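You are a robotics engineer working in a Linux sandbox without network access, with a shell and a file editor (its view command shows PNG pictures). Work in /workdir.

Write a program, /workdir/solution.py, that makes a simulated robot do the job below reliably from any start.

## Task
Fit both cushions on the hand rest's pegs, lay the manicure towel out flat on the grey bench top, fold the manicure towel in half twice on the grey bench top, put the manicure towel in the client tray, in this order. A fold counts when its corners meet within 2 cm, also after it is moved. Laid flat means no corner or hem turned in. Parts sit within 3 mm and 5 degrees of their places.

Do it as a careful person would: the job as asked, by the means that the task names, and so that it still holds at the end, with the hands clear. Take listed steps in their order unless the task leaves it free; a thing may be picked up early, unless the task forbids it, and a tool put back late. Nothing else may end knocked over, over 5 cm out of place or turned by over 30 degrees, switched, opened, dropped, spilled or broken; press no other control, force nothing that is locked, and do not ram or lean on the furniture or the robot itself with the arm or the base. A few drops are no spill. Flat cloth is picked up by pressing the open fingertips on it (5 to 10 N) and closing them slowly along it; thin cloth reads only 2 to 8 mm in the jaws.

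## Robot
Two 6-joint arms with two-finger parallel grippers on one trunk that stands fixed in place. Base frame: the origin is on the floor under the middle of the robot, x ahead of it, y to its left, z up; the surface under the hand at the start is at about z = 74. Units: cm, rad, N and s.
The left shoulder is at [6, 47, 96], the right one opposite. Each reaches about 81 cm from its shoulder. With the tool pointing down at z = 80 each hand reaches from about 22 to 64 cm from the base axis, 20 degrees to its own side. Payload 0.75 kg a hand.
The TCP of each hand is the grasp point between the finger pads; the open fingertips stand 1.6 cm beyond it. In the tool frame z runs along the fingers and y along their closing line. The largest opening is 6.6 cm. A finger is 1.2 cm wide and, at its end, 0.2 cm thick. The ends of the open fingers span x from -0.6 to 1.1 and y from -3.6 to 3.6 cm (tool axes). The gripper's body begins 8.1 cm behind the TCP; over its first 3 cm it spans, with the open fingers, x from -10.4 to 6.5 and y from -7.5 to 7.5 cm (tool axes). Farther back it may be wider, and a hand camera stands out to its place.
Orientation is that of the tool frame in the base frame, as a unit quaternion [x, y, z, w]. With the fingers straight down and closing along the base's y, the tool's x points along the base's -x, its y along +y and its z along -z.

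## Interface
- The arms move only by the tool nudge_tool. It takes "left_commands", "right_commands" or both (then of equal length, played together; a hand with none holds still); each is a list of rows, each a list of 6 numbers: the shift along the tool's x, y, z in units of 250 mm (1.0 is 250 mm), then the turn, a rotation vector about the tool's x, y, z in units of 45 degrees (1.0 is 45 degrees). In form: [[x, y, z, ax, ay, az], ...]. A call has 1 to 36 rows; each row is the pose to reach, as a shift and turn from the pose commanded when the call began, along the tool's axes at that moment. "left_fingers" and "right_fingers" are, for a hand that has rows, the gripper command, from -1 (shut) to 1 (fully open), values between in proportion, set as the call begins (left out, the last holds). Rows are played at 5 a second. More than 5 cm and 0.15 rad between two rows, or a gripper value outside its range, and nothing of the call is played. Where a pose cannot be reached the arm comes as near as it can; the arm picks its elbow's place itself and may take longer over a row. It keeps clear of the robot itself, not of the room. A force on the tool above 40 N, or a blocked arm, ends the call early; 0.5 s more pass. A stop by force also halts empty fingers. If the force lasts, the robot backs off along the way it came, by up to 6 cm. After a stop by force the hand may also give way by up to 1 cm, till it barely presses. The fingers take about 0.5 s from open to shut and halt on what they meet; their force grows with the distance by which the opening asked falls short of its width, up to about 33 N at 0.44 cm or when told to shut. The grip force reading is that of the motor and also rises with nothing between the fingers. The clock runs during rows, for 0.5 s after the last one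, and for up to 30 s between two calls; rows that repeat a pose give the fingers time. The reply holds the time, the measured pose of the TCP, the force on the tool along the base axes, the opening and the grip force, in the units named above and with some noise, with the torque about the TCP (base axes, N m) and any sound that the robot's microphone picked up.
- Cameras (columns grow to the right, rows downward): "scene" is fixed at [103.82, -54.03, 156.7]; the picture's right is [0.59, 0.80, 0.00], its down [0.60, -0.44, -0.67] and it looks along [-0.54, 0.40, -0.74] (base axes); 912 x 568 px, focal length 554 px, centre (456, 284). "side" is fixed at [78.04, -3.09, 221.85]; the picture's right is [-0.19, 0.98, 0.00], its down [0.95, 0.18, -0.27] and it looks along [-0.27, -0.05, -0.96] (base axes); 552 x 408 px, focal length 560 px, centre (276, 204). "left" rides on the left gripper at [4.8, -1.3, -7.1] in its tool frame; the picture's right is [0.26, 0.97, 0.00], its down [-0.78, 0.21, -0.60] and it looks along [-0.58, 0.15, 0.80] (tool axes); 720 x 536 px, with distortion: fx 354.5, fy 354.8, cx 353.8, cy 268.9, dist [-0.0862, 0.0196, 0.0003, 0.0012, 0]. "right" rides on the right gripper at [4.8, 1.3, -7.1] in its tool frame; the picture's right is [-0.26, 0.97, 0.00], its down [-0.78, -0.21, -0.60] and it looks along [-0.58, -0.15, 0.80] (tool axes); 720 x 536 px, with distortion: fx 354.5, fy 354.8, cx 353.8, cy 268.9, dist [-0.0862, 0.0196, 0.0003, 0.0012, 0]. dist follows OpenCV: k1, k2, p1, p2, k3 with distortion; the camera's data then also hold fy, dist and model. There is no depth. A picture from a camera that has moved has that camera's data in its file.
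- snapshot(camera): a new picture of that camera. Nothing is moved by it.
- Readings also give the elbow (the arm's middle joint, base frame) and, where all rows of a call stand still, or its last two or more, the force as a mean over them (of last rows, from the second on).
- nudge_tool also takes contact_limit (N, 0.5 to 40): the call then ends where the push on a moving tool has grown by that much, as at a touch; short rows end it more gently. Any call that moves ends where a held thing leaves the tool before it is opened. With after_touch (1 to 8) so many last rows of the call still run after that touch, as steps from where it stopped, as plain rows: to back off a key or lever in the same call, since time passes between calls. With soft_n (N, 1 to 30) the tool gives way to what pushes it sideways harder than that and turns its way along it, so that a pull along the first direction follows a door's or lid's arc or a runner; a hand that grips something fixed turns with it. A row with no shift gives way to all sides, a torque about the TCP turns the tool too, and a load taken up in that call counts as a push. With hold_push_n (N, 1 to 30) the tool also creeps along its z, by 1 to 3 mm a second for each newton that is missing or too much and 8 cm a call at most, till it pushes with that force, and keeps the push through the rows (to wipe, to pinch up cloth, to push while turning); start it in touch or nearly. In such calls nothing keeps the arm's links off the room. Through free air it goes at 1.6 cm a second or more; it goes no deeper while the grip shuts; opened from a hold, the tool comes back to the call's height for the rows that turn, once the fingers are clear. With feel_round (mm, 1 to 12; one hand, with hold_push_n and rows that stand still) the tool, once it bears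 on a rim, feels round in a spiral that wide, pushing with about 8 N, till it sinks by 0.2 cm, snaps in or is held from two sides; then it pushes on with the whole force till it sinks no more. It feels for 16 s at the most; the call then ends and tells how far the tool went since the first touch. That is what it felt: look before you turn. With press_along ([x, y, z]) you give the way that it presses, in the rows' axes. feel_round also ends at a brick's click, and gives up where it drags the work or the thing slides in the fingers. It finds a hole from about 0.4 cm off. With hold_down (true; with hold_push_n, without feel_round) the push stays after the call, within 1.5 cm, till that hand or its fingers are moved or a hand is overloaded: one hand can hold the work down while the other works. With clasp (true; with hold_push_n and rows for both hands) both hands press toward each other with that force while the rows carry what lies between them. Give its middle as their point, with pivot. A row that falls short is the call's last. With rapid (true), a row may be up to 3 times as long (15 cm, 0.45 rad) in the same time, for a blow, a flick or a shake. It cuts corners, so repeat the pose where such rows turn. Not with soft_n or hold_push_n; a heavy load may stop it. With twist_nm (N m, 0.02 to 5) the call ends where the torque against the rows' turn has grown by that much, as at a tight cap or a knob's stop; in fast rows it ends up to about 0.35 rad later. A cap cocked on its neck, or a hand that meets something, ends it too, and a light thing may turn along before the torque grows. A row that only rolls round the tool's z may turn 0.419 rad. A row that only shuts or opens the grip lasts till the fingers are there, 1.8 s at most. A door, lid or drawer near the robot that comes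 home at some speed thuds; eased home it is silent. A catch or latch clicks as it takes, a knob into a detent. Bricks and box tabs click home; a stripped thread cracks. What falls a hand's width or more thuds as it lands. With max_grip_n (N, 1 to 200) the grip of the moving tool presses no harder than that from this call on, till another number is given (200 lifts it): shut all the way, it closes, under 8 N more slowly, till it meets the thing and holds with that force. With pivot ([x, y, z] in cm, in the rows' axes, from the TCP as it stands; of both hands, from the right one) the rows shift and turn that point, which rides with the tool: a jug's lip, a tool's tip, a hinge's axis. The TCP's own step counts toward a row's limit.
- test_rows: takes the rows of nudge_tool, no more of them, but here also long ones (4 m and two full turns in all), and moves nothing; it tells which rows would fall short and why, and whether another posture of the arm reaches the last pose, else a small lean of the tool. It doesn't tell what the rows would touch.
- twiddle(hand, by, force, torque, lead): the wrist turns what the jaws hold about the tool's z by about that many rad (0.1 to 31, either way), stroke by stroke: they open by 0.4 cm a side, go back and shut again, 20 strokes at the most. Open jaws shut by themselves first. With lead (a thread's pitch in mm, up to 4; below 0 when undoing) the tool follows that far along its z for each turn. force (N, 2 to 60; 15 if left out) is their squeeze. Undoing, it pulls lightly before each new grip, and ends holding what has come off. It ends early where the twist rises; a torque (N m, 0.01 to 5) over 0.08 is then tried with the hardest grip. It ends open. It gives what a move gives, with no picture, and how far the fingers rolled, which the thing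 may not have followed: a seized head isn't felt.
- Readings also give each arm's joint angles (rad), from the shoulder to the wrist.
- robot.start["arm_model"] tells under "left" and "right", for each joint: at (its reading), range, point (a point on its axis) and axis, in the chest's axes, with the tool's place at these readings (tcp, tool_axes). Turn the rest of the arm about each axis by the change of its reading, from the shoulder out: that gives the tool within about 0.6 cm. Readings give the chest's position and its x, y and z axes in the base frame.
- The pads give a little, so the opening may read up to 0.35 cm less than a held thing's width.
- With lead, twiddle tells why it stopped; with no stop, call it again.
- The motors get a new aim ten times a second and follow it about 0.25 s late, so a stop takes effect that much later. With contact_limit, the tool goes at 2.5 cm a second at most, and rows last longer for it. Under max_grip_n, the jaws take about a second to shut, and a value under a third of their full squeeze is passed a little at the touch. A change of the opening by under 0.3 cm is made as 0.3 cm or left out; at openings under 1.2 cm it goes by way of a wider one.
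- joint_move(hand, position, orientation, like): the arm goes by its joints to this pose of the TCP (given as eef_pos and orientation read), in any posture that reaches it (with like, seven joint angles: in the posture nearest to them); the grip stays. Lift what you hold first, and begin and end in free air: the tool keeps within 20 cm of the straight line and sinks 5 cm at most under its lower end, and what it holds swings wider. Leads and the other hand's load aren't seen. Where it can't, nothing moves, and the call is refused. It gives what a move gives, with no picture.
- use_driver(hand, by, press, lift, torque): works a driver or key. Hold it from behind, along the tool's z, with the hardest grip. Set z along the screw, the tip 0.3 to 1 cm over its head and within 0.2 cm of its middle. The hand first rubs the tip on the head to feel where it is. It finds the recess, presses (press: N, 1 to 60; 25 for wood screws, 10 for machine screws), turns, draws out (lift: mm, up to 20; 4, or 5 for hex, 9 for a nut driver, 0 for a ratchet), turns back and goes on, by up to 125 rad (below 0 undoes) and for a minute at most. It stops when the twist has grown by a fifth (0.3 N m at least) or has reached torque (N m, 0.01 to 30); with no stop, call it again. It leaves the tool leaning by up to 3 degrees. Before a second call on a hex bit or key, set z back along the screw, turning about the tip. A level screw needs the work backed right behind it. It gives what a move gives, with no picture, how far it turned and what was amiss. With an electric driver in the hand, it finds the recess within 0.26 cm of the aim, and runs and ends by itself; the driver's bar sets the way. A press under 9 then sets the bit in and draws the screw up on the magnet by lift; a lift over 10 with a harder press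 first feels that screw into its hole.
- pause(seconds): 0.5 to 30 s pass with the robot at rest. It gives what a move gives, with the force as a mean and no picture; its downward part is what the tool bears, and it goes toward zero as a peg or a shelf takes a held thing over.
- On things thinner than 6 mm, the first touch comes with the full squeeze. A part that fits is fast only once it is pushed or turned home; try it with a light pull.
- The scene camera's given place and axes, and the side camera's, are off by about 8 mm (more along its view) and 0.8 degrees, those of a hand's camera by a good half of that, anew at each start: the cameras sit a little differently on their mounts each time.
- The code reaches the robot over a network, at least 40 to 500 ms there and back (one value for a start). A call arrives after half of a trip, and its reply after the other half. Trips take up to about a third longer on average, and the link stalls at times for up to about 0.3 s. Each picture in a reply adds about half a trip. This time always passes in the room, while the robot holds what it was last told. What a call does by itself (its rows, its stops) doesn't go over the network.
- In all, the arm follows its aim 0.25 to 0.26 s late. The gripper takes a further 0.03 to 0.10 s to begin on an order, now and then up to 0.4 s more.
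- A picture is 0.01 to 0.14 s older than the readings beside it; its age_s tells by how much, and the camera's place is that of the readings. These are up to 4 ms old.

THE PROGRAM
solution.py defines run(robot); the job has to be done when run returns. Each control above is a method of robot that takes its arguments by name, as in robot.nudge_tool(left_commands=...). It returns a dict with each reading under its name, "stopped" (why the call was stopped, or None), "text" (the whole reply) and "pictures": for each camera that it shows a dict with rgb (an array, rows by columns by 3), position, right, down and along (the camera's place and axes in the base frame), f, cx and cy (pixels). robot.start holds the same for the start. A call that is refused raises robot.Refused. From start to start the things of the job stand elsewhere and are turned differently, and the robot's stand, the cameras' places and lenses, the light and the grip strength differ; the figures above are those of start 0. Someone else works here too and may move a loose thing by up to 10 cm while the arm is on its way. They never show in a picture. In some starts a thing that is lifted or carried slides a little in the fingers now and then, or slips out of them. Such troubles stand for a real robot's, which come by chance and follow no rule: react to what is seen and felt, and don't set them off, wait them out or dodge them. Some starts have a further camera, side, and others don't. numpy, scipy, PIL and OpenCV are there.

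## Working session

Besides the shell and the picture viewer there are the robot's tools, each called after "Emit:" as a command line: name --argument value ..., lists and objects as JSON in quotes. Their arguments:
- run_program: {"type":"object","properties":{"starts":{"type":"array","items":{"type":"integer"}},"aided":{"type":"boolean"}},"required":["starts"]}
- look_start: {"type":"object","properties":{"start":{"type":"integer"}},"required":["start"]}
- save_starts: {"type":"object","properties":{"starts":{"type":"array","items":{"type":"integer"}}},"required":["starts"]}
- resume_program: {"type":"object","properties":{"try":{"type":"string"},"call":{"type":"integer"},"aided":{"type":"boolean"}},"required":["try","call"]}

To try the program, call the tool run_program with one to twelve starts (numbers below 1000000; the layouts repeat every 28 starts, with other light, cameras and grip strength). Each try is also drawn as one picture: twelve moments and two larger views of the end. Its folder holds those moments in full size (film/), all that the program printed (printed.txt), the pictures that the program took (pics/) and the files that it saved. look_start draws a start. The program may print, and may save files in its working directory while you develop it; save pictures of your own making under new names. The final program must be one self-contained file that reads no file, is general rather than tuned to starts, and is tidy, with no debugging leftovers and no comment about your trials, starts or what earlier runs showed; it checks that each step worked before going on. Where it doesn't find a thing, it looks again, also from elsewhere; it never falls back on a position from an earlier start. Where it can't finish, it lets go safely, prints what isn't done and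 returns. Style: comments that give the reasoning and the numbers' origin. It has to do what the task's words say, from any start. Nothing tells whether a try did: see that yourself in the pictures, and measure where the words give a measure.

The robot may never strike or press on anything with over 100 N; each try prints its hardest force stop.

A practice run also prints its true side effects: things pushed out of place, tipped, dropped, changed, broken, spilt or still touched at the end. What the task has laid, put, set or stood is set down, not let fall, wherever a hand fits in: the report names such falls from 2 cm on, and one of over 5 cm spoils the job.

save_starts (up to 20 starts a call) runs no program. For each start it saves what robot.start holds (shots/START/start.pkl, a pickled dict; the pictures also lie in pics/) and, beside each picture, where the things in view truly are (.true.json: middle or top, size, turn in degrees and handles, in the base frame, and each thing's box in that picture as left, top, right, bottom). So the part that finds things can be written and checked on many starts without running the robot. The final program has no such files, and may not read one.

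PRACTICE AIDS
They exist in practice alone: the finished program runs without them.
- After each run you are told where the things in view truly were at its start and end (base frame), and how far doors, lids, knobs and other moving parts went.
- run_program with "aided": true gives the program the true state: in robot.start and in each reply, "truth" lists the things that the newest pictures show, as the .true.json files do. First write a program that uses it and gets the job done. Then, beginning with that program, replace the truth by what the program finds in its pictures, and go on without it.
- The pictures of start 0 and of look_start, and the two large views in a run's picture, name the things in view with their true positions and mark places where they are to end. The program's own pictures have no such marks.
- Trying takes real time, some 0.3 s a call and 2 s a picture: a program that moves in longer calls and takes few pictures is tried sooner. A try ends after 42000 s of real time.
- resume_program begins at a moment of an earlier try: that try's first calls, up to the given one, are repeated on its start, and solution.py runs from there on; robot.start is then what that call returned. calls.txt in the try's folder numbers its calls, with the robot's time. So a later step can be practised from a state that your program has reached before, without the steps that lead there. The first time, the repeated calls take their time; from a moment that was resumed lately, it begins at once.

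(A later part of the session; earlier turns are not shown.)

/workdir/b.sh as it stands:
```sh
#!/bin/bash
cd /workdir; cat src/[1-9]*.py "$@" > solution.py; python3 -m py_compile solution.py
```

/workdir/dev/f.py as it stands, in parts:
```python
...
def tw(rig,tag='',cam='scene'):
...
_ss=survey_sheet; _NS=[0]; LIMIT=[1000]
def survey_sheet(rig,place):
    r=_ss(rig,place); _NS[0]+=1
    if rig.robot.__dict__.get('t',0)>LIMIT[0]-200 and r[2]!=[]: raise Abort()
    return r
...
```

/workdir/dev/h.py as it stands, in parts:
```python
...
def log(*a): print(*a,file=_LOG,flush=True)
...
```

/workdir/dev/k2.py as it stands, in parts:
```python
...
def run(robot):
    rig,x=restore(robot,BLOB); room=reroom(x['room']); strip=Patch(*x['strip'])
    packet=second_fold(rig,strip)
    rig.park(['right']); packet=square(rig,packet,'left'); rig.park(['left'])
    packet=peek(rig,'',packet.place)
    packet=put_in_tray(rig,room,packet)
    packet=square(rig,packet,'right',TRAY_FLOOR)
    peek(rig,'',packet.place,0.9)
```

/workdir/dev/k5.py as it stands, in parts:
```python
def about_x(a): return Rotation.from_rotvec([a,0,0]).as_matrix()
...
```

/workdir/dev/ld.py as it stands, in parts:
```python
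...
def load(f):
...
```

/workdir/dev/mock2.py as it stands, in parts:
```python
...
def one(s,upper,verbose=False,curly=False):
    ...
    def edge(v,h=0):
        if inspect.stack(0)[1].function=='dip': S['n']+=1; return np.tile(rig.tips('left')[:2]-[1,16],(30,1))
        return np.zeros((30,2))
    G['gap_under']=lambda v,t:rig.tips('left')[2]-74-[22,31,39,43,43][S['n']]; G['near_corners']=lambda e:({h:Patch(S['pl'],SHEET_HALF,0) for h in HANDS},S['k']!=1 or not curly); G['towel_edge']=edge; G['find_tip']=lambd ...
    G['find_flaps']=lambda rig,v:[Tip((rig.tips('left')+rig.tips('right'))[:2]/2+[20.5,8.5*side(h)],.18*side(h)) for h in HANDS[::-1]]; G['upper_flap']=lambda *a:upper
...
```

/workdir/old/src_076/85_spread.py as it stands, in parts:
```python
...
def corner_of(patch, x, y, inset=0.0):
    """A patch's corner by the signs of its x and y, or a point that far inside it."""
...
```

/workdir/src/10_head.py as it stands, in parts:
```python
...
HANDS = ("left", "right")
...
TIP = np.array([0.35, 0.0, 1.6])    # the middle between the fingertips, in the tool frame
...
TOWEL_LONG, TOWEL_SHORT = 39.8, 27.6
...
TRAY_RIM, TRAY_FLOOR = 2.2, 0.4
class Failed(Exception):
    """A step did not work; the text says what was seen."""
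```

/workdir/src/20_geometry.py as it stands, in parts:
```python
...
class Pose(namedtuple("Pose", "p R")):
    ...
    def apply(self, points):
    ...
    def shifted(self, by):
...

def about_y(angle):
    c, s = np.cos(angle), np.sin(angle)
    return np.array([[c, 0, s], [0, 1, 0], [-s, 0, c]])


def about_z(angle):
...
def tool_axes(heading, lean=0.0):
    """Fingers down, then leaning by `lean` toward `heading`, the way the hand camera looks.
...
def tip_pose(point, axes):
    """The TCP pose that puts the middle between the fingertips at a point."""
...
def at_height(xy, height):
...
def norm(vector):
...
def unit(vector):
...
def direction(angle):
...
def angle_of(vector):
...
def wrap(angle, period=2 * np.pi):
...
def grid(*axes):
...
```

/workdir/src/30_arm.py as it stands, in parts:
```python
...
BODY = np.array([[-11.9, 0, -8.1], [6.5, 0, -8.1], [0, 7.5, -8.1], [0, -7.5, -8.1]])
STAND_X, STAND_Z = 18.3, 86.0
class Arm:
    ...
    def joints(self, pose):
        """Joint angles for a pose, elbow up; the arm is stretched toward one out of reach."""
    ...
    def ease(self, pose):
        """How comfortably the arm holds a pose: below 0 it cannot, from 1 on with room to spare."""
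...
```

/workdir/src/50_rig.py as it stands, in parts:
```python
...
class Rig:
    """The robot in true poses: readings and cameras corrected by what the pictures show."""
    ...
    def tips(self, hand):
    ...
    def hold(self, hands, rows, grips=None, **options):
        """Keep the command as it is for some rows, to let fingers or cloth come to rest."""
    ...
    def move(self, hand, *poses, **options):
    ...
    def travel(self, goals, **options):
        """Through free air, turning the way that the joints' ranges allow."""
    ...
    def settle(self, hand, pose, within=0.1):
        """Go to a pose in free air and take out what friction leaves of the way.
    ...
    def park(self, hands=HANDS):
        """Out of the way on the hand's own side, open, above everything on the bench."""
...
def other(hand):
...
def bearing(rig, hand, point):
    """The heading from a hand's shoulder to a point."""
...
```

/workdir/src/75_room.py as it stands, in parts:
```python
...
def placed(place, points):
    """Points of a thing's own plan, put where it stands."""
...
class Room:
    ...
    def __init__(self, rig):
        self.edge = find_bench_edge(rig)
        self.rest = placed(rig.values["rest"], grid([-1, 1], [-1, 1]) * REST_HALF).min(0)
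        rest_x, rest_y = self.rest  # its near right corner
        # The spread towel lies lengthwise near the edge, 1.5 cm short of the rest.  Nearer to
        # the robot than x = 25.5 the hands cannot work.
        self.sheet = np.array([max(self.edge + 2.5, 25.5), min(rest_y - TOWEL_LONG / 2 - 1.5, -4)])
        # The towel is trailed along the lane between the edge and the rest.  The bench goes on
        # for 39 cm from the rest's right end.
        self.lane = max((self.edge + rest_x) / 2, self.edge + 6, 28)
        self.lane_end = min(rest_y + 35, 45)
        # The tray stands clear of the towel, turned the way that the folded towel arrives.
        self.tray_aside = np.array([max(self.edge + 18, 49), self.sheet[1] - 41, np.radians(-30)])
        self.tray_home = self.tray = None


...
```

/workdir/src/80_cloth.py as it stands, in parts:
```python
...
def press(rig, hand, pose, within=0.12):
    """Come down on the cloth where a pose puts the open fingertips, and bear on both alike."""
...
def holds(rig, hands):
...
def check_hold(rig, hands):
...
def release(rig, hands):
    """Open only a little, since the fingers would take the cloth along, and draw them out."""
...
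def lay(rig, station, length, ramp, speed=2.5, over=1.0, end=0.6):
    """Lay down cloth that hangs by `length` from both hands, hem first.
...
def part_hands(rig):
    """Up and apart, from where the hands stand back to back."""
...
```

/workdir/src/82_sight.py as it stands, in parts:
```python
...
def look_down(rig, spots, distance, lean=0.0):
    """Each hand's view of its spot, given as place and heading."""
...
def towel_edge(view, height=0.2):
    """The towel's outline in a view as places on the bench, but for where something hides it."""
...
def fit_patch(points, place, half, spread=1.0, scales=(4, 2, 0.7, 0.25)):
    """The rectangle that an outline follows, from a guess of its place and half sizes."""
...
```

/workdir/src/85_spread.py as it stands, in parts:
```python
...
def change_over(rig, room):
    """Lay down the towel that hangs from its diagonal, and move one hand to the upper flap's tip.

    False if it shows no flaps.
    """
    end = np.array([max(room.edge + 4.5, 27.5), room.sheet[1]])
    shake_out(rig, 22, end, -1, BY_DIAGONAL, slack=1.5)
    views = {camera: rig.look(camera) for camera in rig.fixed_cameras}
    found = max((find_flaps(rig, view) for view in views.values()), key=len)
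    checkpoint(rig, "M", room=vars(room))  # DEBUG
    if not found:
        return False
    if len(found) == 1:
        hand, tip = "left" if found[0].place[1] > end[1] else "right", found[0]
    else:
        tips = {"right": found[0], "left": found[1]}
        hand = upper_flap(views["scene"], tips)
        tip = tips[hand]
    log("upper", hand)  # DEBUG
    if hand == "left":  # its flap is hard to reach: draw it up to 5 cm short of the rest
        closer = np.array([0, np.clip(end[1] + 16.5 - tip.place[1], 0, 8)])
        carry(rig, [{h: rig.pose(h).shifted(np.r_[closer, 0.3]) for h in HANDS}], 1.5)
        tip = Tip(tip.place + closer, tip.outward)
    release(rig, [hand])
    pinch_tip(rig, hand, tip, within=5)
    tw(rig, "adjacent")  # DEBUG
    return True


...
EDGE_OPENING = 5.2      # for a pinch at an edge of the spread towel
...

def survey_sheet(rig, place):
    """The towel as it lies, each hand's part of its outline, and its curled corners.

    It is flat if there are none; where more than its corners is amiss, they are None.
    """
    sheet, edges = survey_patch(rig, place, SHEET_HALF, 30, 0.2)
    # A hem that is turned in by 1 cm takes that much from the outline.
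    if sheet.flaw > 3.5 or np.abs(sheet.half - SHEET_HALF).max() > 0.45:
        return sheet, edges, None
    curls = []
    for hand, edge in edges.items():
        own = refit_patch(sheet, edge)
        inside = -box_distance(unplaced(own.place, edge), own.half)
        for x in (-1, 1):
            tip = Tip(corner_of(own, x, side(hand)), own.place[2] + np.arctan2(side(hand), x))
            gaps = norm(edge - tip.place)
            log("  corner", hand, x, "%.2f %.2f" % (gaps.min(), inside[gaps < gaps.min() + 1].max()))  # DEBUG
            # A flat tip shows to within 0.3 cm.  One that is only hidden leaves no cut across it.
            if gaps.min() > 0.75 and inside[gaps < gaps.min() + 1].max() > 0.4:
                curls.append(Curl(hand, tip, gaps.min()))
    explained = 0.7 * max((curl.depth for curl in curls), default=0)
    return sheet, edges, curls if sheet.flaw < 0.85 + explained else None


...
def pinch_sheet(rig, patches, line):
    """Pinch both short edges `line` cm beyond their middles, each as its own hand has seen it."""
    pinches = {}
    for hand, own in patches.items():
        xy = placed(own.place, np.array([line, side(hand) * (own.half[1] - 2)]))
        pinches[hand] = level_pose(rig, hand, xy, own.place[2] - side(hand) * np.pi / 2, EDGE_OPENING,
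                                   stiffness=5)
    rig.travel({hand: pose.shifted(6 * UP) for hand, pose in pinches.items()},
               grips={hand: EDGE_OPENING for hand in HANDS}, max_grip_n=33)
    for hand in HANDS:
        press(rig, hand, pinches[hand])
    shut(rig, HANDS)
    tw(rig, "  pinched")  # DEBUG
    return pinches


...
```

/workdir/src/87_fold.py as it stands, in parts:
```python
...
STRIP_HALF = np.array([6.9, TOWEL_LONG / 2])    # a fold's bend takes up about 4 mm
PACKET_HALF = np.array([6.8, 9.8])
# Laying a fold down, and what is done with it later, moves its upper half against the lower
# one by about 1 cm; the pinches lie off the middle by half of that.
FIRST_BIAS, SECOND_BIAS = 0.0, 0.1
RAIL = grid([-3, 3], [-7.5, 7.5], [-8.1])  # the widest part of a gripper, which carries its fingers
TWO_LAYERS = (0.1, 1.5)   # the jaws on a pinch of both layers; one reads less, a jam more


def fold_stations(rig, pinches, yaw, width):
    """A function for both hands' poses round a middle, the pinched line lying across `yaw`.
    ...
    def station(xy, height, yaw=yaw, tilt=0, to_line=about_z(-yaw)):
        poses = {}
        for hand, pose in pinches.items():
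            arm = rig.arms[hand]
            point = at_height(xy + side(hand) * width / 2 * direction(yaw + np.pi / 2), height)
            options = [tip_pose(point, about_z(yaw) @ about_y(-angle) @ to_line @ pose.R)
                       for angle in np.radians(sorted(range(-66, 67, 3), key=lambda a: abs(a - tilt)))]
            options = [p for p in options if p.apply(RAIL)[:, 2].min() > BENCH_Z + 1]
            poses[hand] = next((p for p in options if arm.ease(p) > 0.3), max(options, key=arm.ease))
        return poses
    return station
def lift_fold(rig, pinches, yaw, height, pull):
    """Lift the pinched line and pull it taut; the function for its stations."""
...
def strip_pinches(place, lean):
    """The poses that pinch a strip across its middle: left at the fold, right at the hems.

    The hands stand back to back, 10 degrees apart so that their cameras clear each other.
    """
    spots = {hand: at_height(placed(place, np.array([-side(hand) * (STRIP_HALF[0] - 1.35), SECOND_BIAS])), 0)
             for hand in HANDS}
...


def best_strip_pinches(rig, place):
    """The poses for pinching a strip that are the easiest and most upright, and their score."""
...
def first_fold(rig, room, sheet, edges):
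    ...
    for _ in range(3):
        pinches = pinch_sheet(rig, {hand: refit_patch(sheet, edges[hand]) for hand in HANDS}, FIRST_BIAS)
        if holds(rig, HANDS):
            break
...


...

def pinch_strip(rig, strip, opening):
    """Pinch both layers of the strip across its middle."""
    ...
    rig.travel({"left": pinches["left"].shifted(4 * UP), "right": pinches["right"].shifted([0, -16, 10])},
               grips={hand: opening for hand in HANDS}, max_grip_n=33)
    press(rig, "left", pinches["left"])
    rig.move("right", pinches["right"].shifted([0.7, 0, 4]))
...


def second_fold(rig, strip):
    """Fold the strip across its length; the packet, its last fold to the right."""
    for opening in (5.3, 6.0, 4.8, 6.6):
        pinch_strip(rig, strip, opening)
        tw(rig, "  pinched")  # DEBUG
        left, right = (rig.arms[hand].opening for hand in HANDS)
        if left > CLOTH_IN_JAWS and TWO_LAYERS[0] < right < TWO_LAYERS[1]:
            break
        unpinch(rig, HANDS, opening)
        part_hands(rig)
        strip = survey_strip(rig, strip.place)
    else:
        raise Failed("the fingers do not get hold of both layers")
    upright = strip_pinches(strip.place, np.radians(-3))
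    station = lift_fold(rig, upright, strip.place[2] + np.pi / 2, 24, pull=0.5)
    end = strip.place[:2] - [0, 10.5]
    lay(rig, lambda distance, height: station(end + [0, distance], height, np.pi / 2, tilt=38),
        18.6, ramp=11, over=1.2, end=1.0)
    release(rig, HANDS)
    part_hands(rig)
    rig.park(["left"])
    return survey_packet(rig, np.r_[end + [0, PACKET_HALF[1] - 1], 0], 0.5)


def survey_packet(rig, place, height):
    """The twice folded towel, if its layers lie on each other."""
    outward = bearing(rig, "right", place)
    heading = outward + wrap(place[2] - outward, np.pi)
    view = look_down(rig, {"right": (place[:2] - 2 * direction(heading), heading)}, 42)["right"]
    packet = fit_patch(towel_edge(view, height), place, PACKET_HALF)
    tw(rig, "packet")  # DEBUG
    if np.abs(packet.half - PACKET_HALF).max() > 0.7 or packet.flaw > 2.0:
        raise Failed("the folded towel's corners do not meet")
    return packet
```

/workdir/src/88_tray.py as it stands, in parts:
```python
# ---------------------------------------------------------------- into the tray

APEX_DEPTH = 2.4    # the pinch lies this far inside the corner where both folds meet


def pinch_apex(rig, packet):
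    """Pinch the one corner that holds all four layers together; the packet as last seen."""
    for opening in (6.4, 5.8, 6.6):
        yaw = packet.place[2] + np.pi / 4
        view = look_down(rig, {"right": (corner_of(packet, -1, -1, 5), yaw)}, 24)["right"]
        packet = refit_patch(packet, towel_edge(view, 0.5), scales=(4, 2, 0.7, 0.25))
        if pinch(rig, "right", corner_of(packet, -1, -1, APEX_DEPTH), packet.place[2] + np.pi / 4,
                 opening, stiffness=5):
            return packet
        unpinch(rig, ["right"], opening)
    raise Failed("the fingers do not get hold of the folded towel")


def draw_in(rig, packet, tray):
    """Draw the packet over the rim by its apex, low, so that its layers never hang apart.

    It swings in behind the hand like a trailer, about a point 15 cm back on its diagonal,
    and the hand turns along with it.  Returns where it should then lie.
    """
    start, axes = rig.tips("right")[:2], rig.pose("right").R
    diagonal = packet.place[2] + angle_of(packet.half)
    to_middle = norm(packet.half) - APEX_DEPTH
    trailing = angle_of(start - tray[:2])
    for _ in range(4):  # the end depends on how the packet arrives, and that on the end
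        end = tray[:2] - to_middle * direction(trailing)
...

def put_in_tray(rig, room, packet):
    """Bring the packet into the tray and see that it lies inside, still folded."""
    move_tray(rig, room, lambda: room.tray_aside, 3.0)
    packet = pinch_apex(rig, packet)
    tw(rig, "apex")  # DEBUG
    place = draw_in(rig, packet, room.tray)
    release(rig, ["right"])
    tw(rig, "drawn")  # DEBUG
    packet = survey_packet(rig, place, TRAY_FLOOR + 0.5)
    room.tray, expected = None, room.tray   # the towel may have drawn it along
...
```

```bash
cd /workdir; rm -rf old/src_085; cp -r src old/src_085
python3 - <<'E'
import re
def sub(f,a,b):
    s=open(f).read(); assert s.count(a)==1,(f,a,s.count(a)); open(f,'w').write(s.replace(a,b))
sub('src/20_geometry.py','def about_y(angle):','''def about_x(angle):
    c, s = np.cos(angle), np.sin(angle)
    return np.array([[1, 0, 0], [0, c, -s], [0, s, c]])


def about_y(angle):''')
f='src/87_fold.py'
sub(f,'''PACKET_HALF = np.array([6.8, 9.8])
# Laying a fold down, and what is done with it later, moves its upper half against the lower
# one by about 1 cm; the pinches lie off the middle by half of that.
FIRST_BIAS, SECOND_BIAS = 0.0, 0.1
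RAIL = grid([-3, 3], [-7.5, 7.5], [-8.1])  # the widest part of a gripper, which carries its fingers
TWO_LAYERS = (0.1, 1.5)   # the jaws on a pinch of both layers; one reads less, a jam more
''','''PACKET_HALF = np.array([7.05, TOWEL_LONG / 4])
RAIL = grid([-3, 3], [-7.5, 7.5], [-8.1])  # the widest part of a gripper, which carries its fingers
''')
sub(f,'(STRIP_HALF[0] - 1.35), SECOND_BIAS]','(STRIP_HALF[0] - 1.35), 0]')
sub(f,'for hand in HANDS}, FIRST_BIAS)','for hand in HANDS}, 0.0)')
sub(f,'''def pinch_strip(rig, strip, opening):''','''def pinch_strip(rig, strip):''')
sub(f,'''               grips={hand: opening for hand in HANDS}, max_grip_n=33)
    press(rig, "left", pinches["left"])''','''               grips={hand: EDGE_OPENING for hand in HANDS}, max_grip_n=33)
    press(rig, "left", pinches["left"])''')
s=open(f).read(); i=s.index('def second_fold(')
s=s[:i]+'''def second_fold(rig, strip):
    """Fold the strip across its length; the packet, its last fold to the right."""
    pinch_strip(rig, strip)
    tw(rig, "  pinched")  # DEBUG
    if not holds(rig, HANDS):   # the other hand's ridge would stay in the strip, so no second try
        raise Failed("the fingers do not get hold of the once folded towel")
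    upright = strip_pinches(strip.place, np.radians(-3))
    station = lift_fold(rig, upright, strip.place[2] + np.pi / 2, 24, pull=1.3)
    end = strip.place[:2] - [0, 10.5]
    lay(rig, lambda distance, height: station(end + [0, distance], height, np.pi / 2, tilt=38),
        18.6, ramp=11, over=1.2, end=1.0)
    release(rig, HANDS)
    part_hands(rig)
    rig.park(["left"])
    return survey_packet(rig, even_up(rig, np.r_[end + [0, PACKET_HALF[1] - 1.3], 0]), 0.0)


def fold_pose(xy, height, yaw, tilt):
    """The right hand astride the last fold of a packet, its fingers tilted toward the hems."""
    return tip_pose(at_height(xy, height), about_z(yaw) @ about_x(tilt) @ tool_axes(0))


def grip_fold(rig, place, inset, tilt):
    """Grip the middle of a packet's last fold, which stands up in a ridge; the packet's place.

    The fingertips stay 1 cm over the bench and so leave the layers under them alone.
    """
    for opening in (3.8, 4.8):
        spot = placed(place, np.array([0, -7]))
        edge = towel_edge(look_down(rig, {"right": (spot, place[2])}, 26)["right"], 0.8)
        place = fit_patch(edge, place, PACKET_HALF, spread=0.1).place
        tw(rig, "packet before grip")  # DEBUG
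        pose = fold_pose(placed(place, np.array([0, inset - PACKET_HALF[1]])), 1.0 + 0.3 * tilt,
                         place[2], tilt)
        rig.travel({"right": pose.shifted(-5 * pose.R[:, 2])}, grips={"right": opening}, max_grip_n=33)
        rig.settle("right", pose.shifted(-2 * pose.R[:, 2]), 0.2)
        rig.move("right", pose, speed=0.5)
        rig.hold(["right"], 3, {"right": 0}, max_grip_n=33)
        log("  gripped", rig.tips("right") - pose.apply(TIP), rig.arms["right"].opening)  # DEBUG
        if holds(rig, ["right"]):
            return place
        release(rig, ["right"])
    raise Failed("the fingers do not get hold of the folded towel")


def even_up(rig, place):
    """Draw the packet's upper half back level with the lower one; its new place.

    Laid down, the upper half overhangs by 0.5 to 1 cm.  Taken upright and tipped over while
    the packet is drawn along, the fold pulls that half taut first.
    """
    place = grip_fold(rig, place, 0.9, 0.1)
    start, outward = rig.tips("right")[:2], direction(place[2] - np.pi / 2)
    rig.move("right", *[fold_pose(start + gone * outward, height, place[2], tilt) for gone, height, tilt
                        in ((1.0, 2.3, 0.5), (2.5, 4.6, 1.15), (4.5, 1.4, 0.75))], speed=1.2)
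    release(rig, ["right"])
    return place + np.r_[3.5 * outward, 0]


def survey_packet(rig, place, floor):
    """The twice folded towel, if its layers lie on each other.

    Corners that miss each other make steps in the outline; the outermost points toward
    either side of the diagonal are the two that lie farthest apart.
    """
    outward = bearing(rig, "right", place)
    heading = outward + wrap(place[2] - outward, np.pi)
    spot = placed(place, np.array([0, 3])) - 2 * direction(heading)
    edge = towel_edge(look_down(rig, {"right": (spot, heading)}, 38)["right"], floor + 0.4)
    packet = fit_patch(edge, place, PACKET_HALF)
    near = edge[norm(edge - corner_of(packet, 1, 1)) < 5]
    if len(near) < 20:
        raise Failed("the folded towel's corners are not to be seen")
    ends = [near[np.argmax(near @ direction(packet.place[2] + angle))] for angle in np.radians([17, 73])]
    tw(rig, "packet est %.2f" % norm(ends[0] - ends[1]))  # DEBUG
    # The outline puts them some 0.2 cm farther apart than they are.
    if norm(ends[0] - ends[1]) > 2.2 or np.abs(packet.half - PACKET_HALF).max() > 0.6 or packet.flaw > 1.5:
        raise Failed("the folded towel's corners do not meet")
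    return packet


'''
open(f,'w').write(s)
f='src/88_tray.py'
s=open(f).read(); i=s.index('def put_in_tray(')
s='''# ---------------------------------------------------------------- into the tray

TOW_INSET, TOW_TILT = 1.4, 0.52     # the grip on the fold: how far inside it, and its tilt


def draw_in(rig, place, tray):
    """Draw the packet over the rim by its fold, low, so that its layers never hang apart.

    It swings in behind the hand like a trailer, about a point 13 cm back on its middle line,
    and the hand turns along with it.  Returns where it should then lie.
    """
    start = rig.tips("right")[:2]
    trailing = angle_of(start - tray[:2])
    for _ in range(4):  # the end depends on how the packet arrives, and that on the end
        end = tray[:2] - (PACKET_HALF[1] - TOW_INSET) * direction(trailing)
        length, axle, poses = norm(end - start), start + 13 * direction(place[2] + np.pi / 2), []
        for gone in np.linspace(0, length, int(length / 2)):
            xy = start + gone * unit(end - start)
            trailing = angle_of(axle - xy)
            axle = xy + 13 * direction(trailing)
            height = min(1.3 + 0.35 * gone, TRAY_RIM + 2.4, 1.5 + 0.75 * (length - gone))
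            poses.append(fold_pose(xy, height, trailing - np.pi / 2, TOW_TILT))
    log("  draw", end, "yaw", np.degrees(wrap(trailing - tray[2], np.pi)), min(rig.arms["right"].ease(p) for p in poses))  # DEBUG
    rig.move("right", *poses, speed=2)
    check_hold(rig, ["right"])
    return np.r_[tray[:2], trailing - np.pi / 2]


'''+s[i:]
s=s.replace('''    packet = pinch_apex(rig, packet)
    tw(rig, "apex")  # DEBUG
    place = draw_in(rig, packet, room.tray)
''','''    place = draw_in(rig, grip_fold(rig, packet.place, TOW_INSET, TOW_TILT), room.tray)
''').replace('TRAY_FLOOR + 0.5)','TRAY_FLOOR)')
open(f,'w').write(s)
f='src/75_room.py'
sub(f,'near the edge, 1.5 cm short of the rest.  Nearer to\n        # the robot than x = 25.5 the hands cannot work.','near the edge, with room for a finger between it\n        # and the rest.  Nearer to the robot than x = 25.5 the hands cannot work.')
sub(f,'TOWEL_LONG / 2 - 1.5, -4)','TOWEL_LONG / 2 - 4.5, -4)')
sub(f,'np.radians(-30)])','np.radians(-65)])')
f='src/85_spread.py'
sub(f,'np.clip(end[1] + 16.5 - tip.place[1], 0, 8)','np.clip(min(room.rest[1] - 5, 12.5) - tip.place[1], 0, 10)')
sub(f,'curls if sheet.flaw < 0.85 + explained else None','curls if sheet.flaw < 1.05 + explained else None')
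E
grep -n "curls" src/85_spread.py
```

```text
215:    curls = []
225:                curls.append(Curl(hand, tip, gaps.min()))
226:    explained = 0.7 * max((curl.depth for curl in curls), default=0)
227:    return sheet, edges, curls if sheet.flaw < 1.05 + explained else None
336:        sheet, edges, curls = survey_sheet(rig, place)
337:        tw(rig, "sheet %s" % (curls and [(c.hand, round(c.depth, 2)) for c in curls]))  # DEBUG
339:        if curls and sum(uncurl(rig, curl) for curl in curls):
340:            sheet, edges, curls = survey_sheet(rig, place)
341:            tw(rig, "sheet %s" % (curls and [(c.hand, round(c.depth, 2)) for c in curls]))  # DEBUG
342:        if curls == []:
348:        elif flat_hem and neat_lays < (1 if curls else 2):
```

```bash
cd /workdir; python3 - <<'E'
def sub(f,a,b):
    s=open(f).read(); assert s.count(a)==1,(f,a,s.count(a)); open(f,'w').write(s.replace(a,b))
f='src/85_spread.py'
sub(f,'''def survey_sheet(rig, place):
    """The towel as it lies, each hand's part of its outline, and its curled corners.

    It is flat if there are none; where more than its corners is amiss, they are None.
''','''def survey_sheet(rig, place, short=0.75):
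    """The towel as it lies, each hand's part of its outline, and its curled corners.

    Those are `short` cm or more off their places.  The towel is flat if there are none;
    where more than its corners is amiss, they are None.
''')
sub(f,'if gaps.min() > 0.75 and','if gaps.min() > short and')
sub(f,'''            sheet, edges, curls = survey_sheet(rig, place)
            tw(rig''','''            sheet, edges, curls = survey_sheet(rig, place, short=1.0)   # turned out, a tip may stand up
            tw(rig''')
f='dev/f.py'
sub(f,'''def survey_sheet(rig,place):
    r=_ss(rig,place);''','''def survey_sheet(rig,place,**k):
    r=_ss(rig,place,**k);''')
f='dev/mock2.py'
sub(f,'def survey_sheet(rig,place):','def survey_sheet(rig,place,**k):')
sub(f,"        return np.zeros((30,2))\n","        if inspect.stack(0)[1].function=='survey_packet': return np.tile(placed(inspect.stack(0)[1].frame.f_locals['place'],PACKET_HALF),(30,1))\n        return np.zeros((30,2))\n")
E
(timeout 550 python3 dev/mock2.py 0l 6 2l 15 > /tmp/m1.txt 2>&1 &) ; timeout 550 python3 dev/mock2.py 4l 8 19l 1 7l 14lc > /tmp/m2.txt 2>&1; sleep 5; cat /tmp/m1.txt /tmp/m2.txt | cut -c1-150
```

```text
  strip at [34.8 -3.5] ease 0.13 lean 20
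0 left x0 34 yb -10 ok sim 570 calls 284 cpu 2
     -0.09 ease left bear<rock<press
     0.05 hands settle<press<pinch_strip
     0.06 hands press<pinch_strip<second_fold
     -0.24 ease right lay<second_fold
  strip at [33. -4.] ease 0.28 lean 15
6 right x0 29 yb -5 ok sim 594 calls 297 cpu 2
  strip at [31.8 -4.7] ease 0.26 lean 5
2 left x0 29 yb -10 ok sim 582 calls 283 cpu 2
     -0.10 hands press<pinch_strip<second_fold
  strip at [32.6 -4.3] ease 0.29 lean 10
15 right x0 29 yb -15 ok sim 598 calls 294 cpu 2
     -0.02 hands press<pinch_strip<second_fold
  strip at [33.  -3.9] ease 0.29 lean 15
4 left x0 29 yb -20 ok sim 612 calls 300 cpu 3
     0.29 rest left lay<shake_out<lay_away
     0.57 rest left release<lay_away<flatten
     -0.05 ease right release<put_in_tray
  strip at [33. -4.] ease 0.28 lean 15
8 right x0 24 yb -5 ok sim 547 calls 268 cpu 2
  strip at [31.  -5.3] ease 0.16 lean 0
19 left x0 24 yb -10 ok sim 578 calls 283 cpu 2
     -0.18 ease left bear<press<pinch_strip
     -0.21 ease left bear<rock<press
     0.04 hands press<pinch_strip<second_fold
     -0.06 ease left pinch_strip<second_fold
     -0.06 ease left shut<pinch_strip<second_fold
     -0.23 ease left lay<second_fold
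     -0.23 ease left release<second_fold
  strip at [30.2 -4.9] ease 0.08 lean -5
1 right x0 24 yb -15 ok sim 590 calls 283 cpu 2
     -0.16 ease left bear<press<pinch_strip
     -0.17 ease left bear<rock<press
     -0.05 ease right press<pinch_strip<second_fold
     -0.27 ease right bear<press<pinch_strip
     -0.30 ease right bear<rock<press
     -0.17 ease right pinch_strip<second_fold
     -0.17 ease right bear<relieve<hover
     -5.84 jump left lay<second_fold
     -0.73 ease left lay<second_fold
     -0.73 ease left release<second_fold
  strip at [31.  -5.3] ease 0.16 lean 0
7 left x0 19 yb -10 ok sim 622 calls 302 cpu 2
     0.65 rest left settle<press<pinch
     0.56 rest left press<pinch<pinch_tip
     0.42 rest left bear<press<pinch
     0.16 rest left bear<rock<press
     0.42 rest left shut<pinch<pinch_tip
     0.42 rest left bear<relieve<pinch
     -0.18 ease left bear<press<pinch_strip
     -0.21 ease left bear<rock<press
     0.04 hands press<pinch_strip<second_fold
     -0.06 ease left pinch_strip<second_fold
     -0.06 ease left shut<pinch_strip<second_fold
     -0.31 ease left release<second_fold
     -0.20 ease left part_hands<second_fold
  strip at [33. -4.] ease 0.28 lean 15
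14 left x0 14 yb -5 ok sim 789 calls 403 cpu 2
     0.06 rest left lay_sheet<flatten
```

```bash
cd /workdir; cat > dev/st.py <<'E'
import sys,glob,pickle,numpy as np
np.set_printoptions(precision=2,suppress=True,linewidth=200)
exec(''.join(open(f).read() for f in sorted(glob.glob('/workdir/src/[1-9]*.py'))))
log=lambda *a:0
st=pickle.load(open('/workdir/shots/1/start.pkl','rb'))
class R: start=st
rig=Rig(R)
for h in HANDS: rig.values[h+' joints']*=0
def parts(arm,pose):
    q = arm.joints(pose)
    stretch = arm.upper + arm.fore - norm(pose.p - arm.hand * pose.R[:, 2] - arm.shoulder)
    room = np.minimum(q - arm.limits[:, 0], arm.limits[:, 1] - q)
    body = pose.apply(BODY)
    in_front = (body[:, 0] - STAND_X + np.maximum(body[:, 2] - STAND_Z, 0)).min()
    return np.array([(stretch - 1.0) / 3.0, (room.min() - 0.15) / 0.2, (q[4] - 0.2) / 0.3,(1.9 - abs(q[3])) / 0.6, in_front / 1.5]),q
if __name__=='__main__':
  x,y=map(float,sys.argv[1:3]); back=float(sys.argv[3])
  place=np.r_[x+6.9,y,0]
  e,P=best_strip_pinches(rig,place)
  for h in HANDS: print(h,*parts(rig.arms[h],P[h]))
  up=strip_pinches(place,np.radians(-3))
  station=fold_stations(rig,up,np.pi/2,11.1+1.3)
  end=place[:2]-[0,back]
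  for d,hh in ((27,23.6),(27,19.8),(21.6,18),(16,16),(8.5,8.8),(1,1.5),(0,1)):
    S=station(end+[0,d],hh,np.pi/2,tilt=38)
    print(d,hh,*[('%s tilt %.0f'%(h[0],np.degrees(np.arcsin(S[h].R[1,2]))),*map(str,parts(rig.arms[h],S[h]))) for h in HANDS[:1]],'r %.0f %.2f'%(np.degrees(np.arcsin(S['right'].R[1,2])),rig.arms['right'].ease(S['right'])))
E
python3 dev/st.py 30.2 -4.9 10.5; python3 dev/st.py 31 -5.3 10.5; python3 dev/st.py 33 -4 10.5; python3 dev/st.py 34.8 -3.5 10.5
```

```text
left [0.9  0.18 3.24 3.02 0.13] [-1.15  1.04  0.9   0.09  1.17  1.96]
right [ 0.76  0.08  3.63  3.06 12.71] [0.83 1.06 0.86 0.07 1.29 0.8 ]
27 23.6 ('l tilt 33', '[ 1.38  0.39  5.9   2.54 11.79]', '[-1.13  0.6   1.03  0.38  1.97  2.11]') r 54 0.41
27 19.8 ('l tilt 39', '[1.38 0.37 5.92 2.48 8.92]', '[-1.15  0.7   1.03  0.41  1.98  2.09]') r 51 0.46
21.6 18 ('l tilt 30', '[0.59 0.53 5.81 2.61 8.2 ]', '[-1.17  0.82  0.8   0.34  1.94  2.06]') r 39 0.89
16 16 ('l tilt 15', '[0.45 1.14 5.12 2.81 7.41]', '[-1.17  0.84  0.75  0.22  1.73  2.  ]') r 39 2.03
8.5 8.8 ('l tilt -3', '[0.62 0.72 3.69 3.01 2.79]', '[-1.18  0.93  0.81  0.1   1.31  1.94]') r 39 1.71
1 1.5 ('l tilt -18', '[ 0.19 -0.4   2.67  3.17 -0.49]', '[-1.19  1.15  0.65 -0.    1.    1.93]') r 39 1.39
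0 1 ('l tilt -30', '[ 1.12  0.16  1.38  2.93 -0.49]', '[-1.17  1.04  0.96 -0.14  0.62  2.03]') r 39 1.37
left [0.92 0.17 3.12 2.87 0.2 ] [-1.17  1.04  0.9   0.18  1.14  1.9 ]
right [ 1.1   0.33  3.27  3.17 12.67] [ 0.83  1.01  0.95 -0.    1.18  0.83]
27 23.6 ('l tilt 33', '[ 1.16  0.3   5.96  2.52 12.32]', '[-1.12  0.64  0.97  0.39  1.99  2.13]') r 54 0.33
27 19.8 ('l tilt 36', '[1.35 0.55 5.79 2.51 9.63]', '[-1.13  0.69  1.02  0.39  1.94  2.1 ]') r 51 0.38
21.6 18 ('l tilt 30', '[0.37 0.38 5.91 2.59 8.74]', '[-1.16  0.86  0.73  0.34  1.97  2.08]') r 39 0.80
16 16 ('l tilt 12', '[0.53 1.24 4.92 2.84 8.01]', '[-1.15  0.82  0.78  0.2   1.68  2.01]') r 39 2.00
8.5 8.8 ('l tilt -3', '[0.39 0.52 3.81 3.01 3.32]', '[-1.17  0.97  0.73  0.09  1.34  1.95]') r 39 1.72
1 1.5 ('l tilt -33', '[1.49 0.37 1.08 2.79 0.04]', '[-1.15  1.    1.05 -0.23  0.53  2.12]') r 39 1.43
0 1 ('l tilt -33', '[1.18 0.14 1.18 2.82 0.04]', '[-1.15  1.04  0.97 -0.21  0.55  2.1 ]') r 39 1.41
left [1.71 0.5  2.56 2.33 0.57] [-1.22  0.97  1.1   0.5   0.97  1.66]
right [ 1.54  0.54  2.54  2.75 12.47] [ 0.9   0.96  1.06 -0.25  0.96  1.03]
27 23.6 ('l tilt 33', '[ 1.24  0.43  5.88  2.49 13.65]', '[-1.08  0.62  0.99  0.4   1.96  2.17]') r 66 0.36
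27 19.8 ('l tilt 39', '[ 1.25  0.41  5.89  2.43 10.79]', '[-1.09  0.72  0.99  0.44  1.97  2.15]') r 63 0.39
21.6 18 ('l tilt 30', '[ 0.48  0.54  5.8   2.57 10.07]', '[-1.12  0.84  0.77  0.36  1.94  2.12]') r 45 0.52
16 16 ('l tilt 15', '[0.34 1.03 5.14 2.79 9.28]', '[-1.12  0.87  0.71  0.23  1.74  2.06]') r 39 1.40
8.5 8.8 ('l tilt -3', '[0.51 0.63 3.73 3.02 4.66]', '[-1.13  0.95  0.78  0.09  1.32  1.99]') r 39 1.79
1 1.5 ('l tilt -30', '[1.31 0.32 1.36 2.84 1.37]', '[-1.11  1.01  1.01 -0.2   0.61  2.13]') r 39 1.51
0 1 ('l tilt -36', '[1.55 0.3  0.89 2.58 1.37]', '[-1.1   1.01  1.07 -0.35  0.47  2.26]') r 39 1.50
left [1.83 0.48 2.45 2.13 1.59] [-1.21  0.98  1.13  0.62  0.93  1.58]
right [ 1.41  0.41  2.42  2.6  13.24] [ 0.9   0.99  1.03 -0.34  0.93  1.09]
27 23.6 ('l tilt 33', '[ 1.1   0.43  5.88  2.47 14.85]', '[-1.04  0.64  0.95  0.42  1.96  2.21]') r 66 -0.18
27 19.8 ('l tilt 39', '[ 1.12  0.41  5.89  2.4  11.99]', '[-1.06  0.74  0.96  0.46  1.97  2.19]') r 66 -0.07
21.6 18 ('l tilt 30', '[ 0.36  0.5   5.83  2.54 11.27]', '[-1.08  0.86  0.72  0.37  1.95  2.16]') r 51 0.40
16 16 ('l tilt 12', '[ 0.51  1.22  4.88  2.82 10.54]', '[-1.08  0.83  0.78  0.21  1.66  2.08]') r 39 0.85
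8.5 8.8 ('l tilt -3', '[0.4  0.52 3.79 3.02 5.86]', '[-1.09  0.97  0.74  0.09  1.34  2.03]') r 39 1.54
1 1.5 ('l tilt -33', '[1.46 0.35 1.16 2.67 2.57]', '[-1.07  1.    1.05 -0.3   0.55  2.25]') r 39 1.33
0 1 ('l tilt -39', '[1.66 0.3  0.74 2.32 2.57]', '[-1.06  1.01  1.09 -0.51  0.42  2.43]') r 39 1.32
```

```bash
cd /workdir; python3 - <<'E'
def sub(f,a,b):
    s=open(f).read(); assert s.count(a)==1,(f,a,s.count(a)); open(f,'w').write(s.replace(a,b))
f='src/87_fold.py'
sub(f,'''            poses[hand] = next((p for p in options if arm.ease(p) > 0.3), max(options, key=arm.ease))
''','''            enough = min(0.3, max(map(arm.ease, options)) - 0.05)
            poses[hand] = next(p for p in options if arm.ease(p) > enough)
''')
sub(f,'''    end = strip.place[:2] - [0, 10.5]
''','''    # Nearer than x = 38.3 the left gripper would come too close to the robot's stand.
    end = np.array([max(strip.place[0], 38.3), strip.place[1] - 10.5])
''')
E
(timeout 550 python3 dev/mock2.py 0l 2l 4 > /tmp/m1.txt 2>&1 &) ; timeout 550 python3 dev/mock2.py 19l 1 7  > /tmp/m2.txt 2>&1; sleep 5; cat /tmp/m1.txt /tmp/m2.txt | cut -c1-150; ./b.sh dev/h.py dev/f.py
```

```text
  strip at [34.8 -3.5] ease 0.13 lean 20
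0 left x0 34 yb -10 ok sim 570 calls 284 cpu 2
     -0.09 ease left bear<rock<press
     0.05 hands settle<press<pinch_strip
     0.06 hands press<pinch_strip<second_fold
     -0.24 ease right lay<second_fold
  strip at [31.8 -4.7] ease 0.26 lean 5
2 left x0 29 yb -10 ok sim 582 calls 283 cpu 2
     -0.10 hands press<pinch_strip<second_fold
  strip at [33.  -3.9] ease 0.29 lean 15
4 right x0 29 yb -20 ok sim 603 calls 294 cpu 3
     0.28 rest left lay<shake_out<lay_away
     0.57 rest left release<lay_away<flatten
     -0.05 ease right release<put_in_tray
  strip at [31.  -5.3] ease 0.16 lean 0
19 left x0 24 yb -10 ok sim 578 calls 283 cpu 2
     -0.18 ease left bear<press<pinch_strip
     -0.21 ease left bear<rock<press
     0.04 hands press<pinch_strip<second_fold
     -0.06 ease left pinch_strip<second_fold
     -0.06 ease left shut<pinch_strip<second_fold
  strip at [30.2 -4.9] ease 0.08 lean -5
1 right x0 24 yb -15 ok sim 588 calls 283 cpu 2
     -0.16 ease left bear<press<pinch_strip
     -0.17 ease left bear<rock<press
     -0.05 ease right press<pinch_strip<second_fold
     -0.27 ease right bear<press<pinch_strip
     -0.30 ease right bear<rock<press
     -0.17 ease right pinch_strip<second_fold
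     -0.17 ease right bear<relieve<hover
  strip at [31.  -5.3] ease 0.16 lean 0
7 right x0 19 yb -10 ok sim 612 calls 296 cpu 2
     -0.18 ease left bear<press<pinch_strip
     -0.21 ease left bear<rock<press
     0.04 hands press<pinch_strip<second_fold
     -0.06 ease left pinch_strip<second_fold
     -0.06 ease left shut<pinch_strip<second_fold
```

Emit:
run_program --starts '[56,57,58,60,63,64]' --aided true

```text
start 56: the program ran to its end; ended at 821 s after 554 calls; force stops 0; side effects: none; picture: runs/086_start56/film.png
truly, at the start (base frame, cm): cushion middle [41.9, 29.2, 75.8], turned 138.0 degrees; cushion middle [49.0, 9.1, 75.8], turned -28.0 degrees; manicure towel middle [46.2, -9.8, 76.1], its own corners [[46.4, -2.0, 74.1], [36.1, -8.7, 74.1], [50.8, -13.9, 74.4], [48.3, -3.2, 77.5]], 23% lying open; grey bench top top [63.0, -10.0, 74.0], turned -90.0 degrees; tray top [50.3, -44.0, 74.4], turned -98.0 degrees; hand rest middle [59.0, 24.5, 77.1], turned -90.0 degrees
truly, at the end (base frame, cm): cushion middle [59.3, 28.9, 80.8], turned 90.0 degrees; cushion middle [59.2, 20.0, 80.8], turned -90.0 degrees; manicure towel middle [49.4, -43.0, 74.8], its own corners [[42.1, -34.0, 75.1], [41.5, -34.9, 75.3], [43.2, -33.4, 75.7], [42.1, -34.3, 74.6]], 27% lying open; grey bench top top [63.0, -10.0, 74.0], turned -90.0 degrees; tray top [50.5, -43.2, 74.4], turned -99.0 degrees; client tray middle [50.5, -43.2, 75.1], turned -99.0 degrees; hand rest middle [59.2, 24.5, 77.1], turned -90.0 degrees
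   [455] left hand out of reach, approached as far as the arm can
   [458] left hand out of reach, approached as far as the arm can
   [459] left hand out of reach, approached as far as the arm can
   [460] left hand out of reach, approached as far as the arm can
   [471] STOP stopped in row 2 (right hand): the held thing left the tool; the commanded pose is now the measured one

start 57: the program ran to its end; ended at 287 s after 211 calls; force stops 0; side effects: none; picture: runs/086_start57/film.png
truly, at the start (base frame, cm): cushion middle [37.7, 29.3, 75.8], turned -80.0 degrees; cushion middle [32.2, 17.8, 75.8], turned 97.0 degrees; manicure towel middle [41.0, -19.2, 76.0], its own corners [[39.1, -11.8, 74.1], [30.5, -22.7, 75.0], [48.6, -20.8, 74.1], [40.2, -11.8, 75.8]], 25% lying open; grey bench top top [53.0, -15.0, 74.0], turned -90.0 degrees; tray top [53.2, -54.3, 74.4], turned -70.0 degrees; hand rest middle [49.0, 19.5, 77.1], turned -90.0 degrees
truly, at the end (base frame, cm): cushion middle [37.6, 29.2, 75.8], turned -78.0 degrees; cushion middle [27.3, 22.9, 75.8], turned 98.0 degrees; manicure towel middle [41.0, -19.2, 76.0], its own corners [[39.1, -11.8, 74.1], [30.5, -22.7, 75.0], [48.6, -20.8, 74.1], [40.2, -11.8, 75.8]], 25% lying open; grey bench top top [53.0, -15.0, 74.0], turned -90.0 degrees; tray top [53.2, -54.3, 74.4], turned -70.0 degrees; hand rest middle [49.0, 19.5, 77.1], turned -90.0 degrees; client tray middle [53.2, -54.3, 75.1], turned -70.0 degrees
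Trying again: the cushion has been moved
Trying again: the hand rest has been moved
Trying again: the hand rest has been moved
Trying again: the hand rest has been moved
Trying again: the hand rest has been moved
Trying again: the hand rest has been moved
Trying again: the hand rest has been moved
Not done: the cushions are not fitted and the towel is not folded (only 0 of the two cushions could be fitted).

start 58: the program ran to its end; ended at 220 s after 120 calls; force stops 0; side effects: none; picture: runs/086_start58/film.png
truly, at the start (base frame, cm): cushion middle [38.0, 26.8, 75.8], turned 59.0 degrees; cushion middle [38.1, 14.2, 75.8], turned 75.0 degrees; manicure towel middle [42.0, -11.8, 75.9], its own corners [[38.0, -5.8, 74.1], [32.5, -16.1, 75.2], [48.1, -14.2, 74.1], [38.7, -5.1, 75.8]], 26% lying open; grey bench top top [58.0, -10.0, 74.0], turned -90.0 degrees; tray top [59.0, -42.1, 74.4], turned -92.0 degrees; hand rest middle [54.0, 24.5, 77.1], turned -90.0 degrees
truly, at the end (base frame, cm): cushion middle [38.0, 26.8, 75.8], turned 59.0 degrees; cushion middle [38.1, 14.2, 75.8], turned 75.0 degrees; manicure towel middle [42.0, -11.8, 75.9], its own corners [[38.0, -5.8, 74.1], [32.5, -16.1, 75.2], [48.1, -14.2, 74.1], [38.7, -5.1, 75.8]], 26% lying open; grey bench top top [58.0, -10.0, 74.0], turned -90.0 degrees; tray top [59.0, -42.1, 74.4], turned -92.0 degrees; hand rest middle [54.0, 24.5, 77.1], turned -90.0 degrees; client tray middle [59.0, -42.1, 75.1], turned -92.0 degrees
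Trying again: no upright cushion is where it was seen
Trying again: no upright cushion is where it was seen
Trying again: no upright cushion is where it was seen
Trying again: no upright cushion is where it was seen
Trying again: no upright cushion is where it was seen
Trying again: no upright cushion is where it was seen
Trying again: no upright cushion is where it was seen
Not done: the cushions are not fitted and the towel is not folded (only 0 of the two cushions could be fitted).

start 60: the program ran to its end; ended at 971 s after 636 calls; force stops 0; side effects: none; picture: runs/086_start60/film.png
truly, at the start (base frame, cm): cushion middle [39.1, 32.7, 75.8], turned -143.0 degrees; cushion middle [41.7, 12.3, 75.8], turned -164.0 degrees; manicure towel middle [41.4, -17.4, 76.0], its own corners [[40.7, -9.8, 74.1], [31.1, -18.6, 75.7], [49.8, -22.0, 74.1], [42.2, -10.0, 77.0]], 24% lying open; grey bench top top [58.0, -20.0, 74.0], turned -90.0 degrees; tray top [49.0, -59.7, 74.4], turned -74.0 degrees; hand rest middle [54.0, 14.5, 77.1], turned -90.0 degrees
truly, at the end (base frame, cm): cushion middle [54.1, 19.0, 80.8], turned 89.0 degrees; cushion middle [54.1, 10.0, 80.8], turned 90.0 degrees; manicure towel middle [47.1, -60.9, 74.8], its own corners [[37.1, -55.5, 75.1], [37.1, -55.4, 75.2], [37.9, -54.2, 74.8], [37.1, -55.8, 74.8]], 27% lying open; grey bench top top [58.0, -20.0, 74.0], turned -90.0 degrees; tray top [48.7, -60.6, 74.4], turned -76.0 degrees; hand rest middle [54.1, 14.5, 77.1], turned -90.0 degrees; client tray middle [48.7, -60.6, 75.1], turned -76.0 degrees
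   [554] STOP stopped in row 4 (right hand): the held thing left the tool; the commanded pose is now the measured one

start 63: the program ran to its end; ended at 519 s after 306 calls; force stops 0; side effects: tw towel is still touched; picture: runs/086_start63/film.png
truly, at the start (base frame, cm): cushion middle [32.0, 28.7, 75.8], turned -72.0 degrees; cushion middle [36.6, 6.5, 75.8], turned -4.0 degrees; manicure towel middle [37.4, -17.9, 76.1], its own corners [[38.6, -9.6, 74.1], [26.7, -15.4, 75.0], [45.4, -26.3, 74.1], [40.7, -11.5, 76.3]], 26% lying open; grey bench top top [48.0, -10.0, 74.0], turned -90.0 degrees; tray top [48.5, -47.3, 74.4], turned -93.0 degrees; hand rest middle [44.0, 24.5, 77.1], turned -90.0 degrees
truly, at the end (base frame, cm): cushion middle [44.1, 29.1, 80.8], turned -90.0 degrees; cushion middle [44.1, 20.0, 80.8], turned -90.0 degrees; manicure towel middle [29.9, 27.5, 75.5], its own corners [[37.2, 27.6, 74.1], [34.1, 20.8, 74.1], [28.6, 11.1, 74.3], [29.4, 18.9, 77.4]], 25% lying open; grey bench top top [48.0, -10.0, 74.0], turned -90.0 degrees; tray top [44.6, -47.8, 74.4], turned -139.0 degrees; hand rest middle [44.1, 24.5, 77.1], turned -90.0 degrees; client tray middle [44.6, -47.8, 75.1], turned -139.0 degrees
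Starting over with the towel: the tray does not slide to where it should
Starting over with the towel: the tray does not slide to where it should
Starting over with the towel: the tray does not slide to where it should
EXC Abort()

start 64: the program ran to its end; ended at 716 s after 488 calls; force stops 0; side effects: tw towel is still touched; picture: runs/086_start64/film.png
truly, at the start (base frame, cm): cushion middle [30.9, 33.1, 75.8], turned -152.0 degrees; cushion middle [40.3, 19.7, 75.8], turned -74.0 degrees; manicure towel middle [45.0, -3.1, 76.1], its own corners [[45.1, 3.9, 74.2], [35.5, -2.3, 74.1], [52.1, -9.1, 74.1], [46.8, 4.4, 76.4]], 25% lying open; grey bench top top [53.0, -5.0, 74.0], turned -90.0 degrees; tray top [52.7, -36.5, 74.4], turned -105.0 degrees; hand rest middle [49.0, 29.5, 77.1], turned -90.0 degrees; client tray middle [52.7, -36.5, 75.1], turned -105.0 degrees
truly, at the end (base frame, cm): cushion middle [49.0, 25.0, 80.8], turned 89.0 degrees; cushion middle [49.1, 34.0, 80.8], turned -91.0 degrees; manicure towel middle [40.6, -3.0, 74.4], its own corners [[49.2, -20.1, 74.6], [46.8, 14.5, 74.1], [46.8, 14.6, 74.8], [48.5, -19.2, 75.4]], 48% lying open; grey bench top top [53.0, -5.0, 74.0], turned -90.0 degrees; tray top [49.3, -44.1, 74.4], turned -153.0 degrees; hand rest middle [49.0, 29.5, 77.1], turned -91.0 degrees; client tray middle [49.3, -44.1, 75.1], turned -153.0 degrees
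   [455] left hand out of reach, approached as far as the arm can
   [456] left hand out of reach, approached as far as the arm can
   [457] left hand out of reach, approached as far as the arm can
   [458] left hand out of reach, approached as far as the arm can
   [459] left hand out of reach, approached as far as the arm can
   [460] left hand out of reach, approached as far as the arm can
   [461] left hand out of reach, approached as far as the arm can
   [462] left hand out of reach, approached as far as the arm can
   [463] left hand out of reach, approached as far as the arm can
   [478] STOP stopped in row 2 (right hand): the held thing left the tool; the commanded pose is now the measured one
Starting over with the towel: the fingers do not get hold of the once folded towel
EXC Abort()
```

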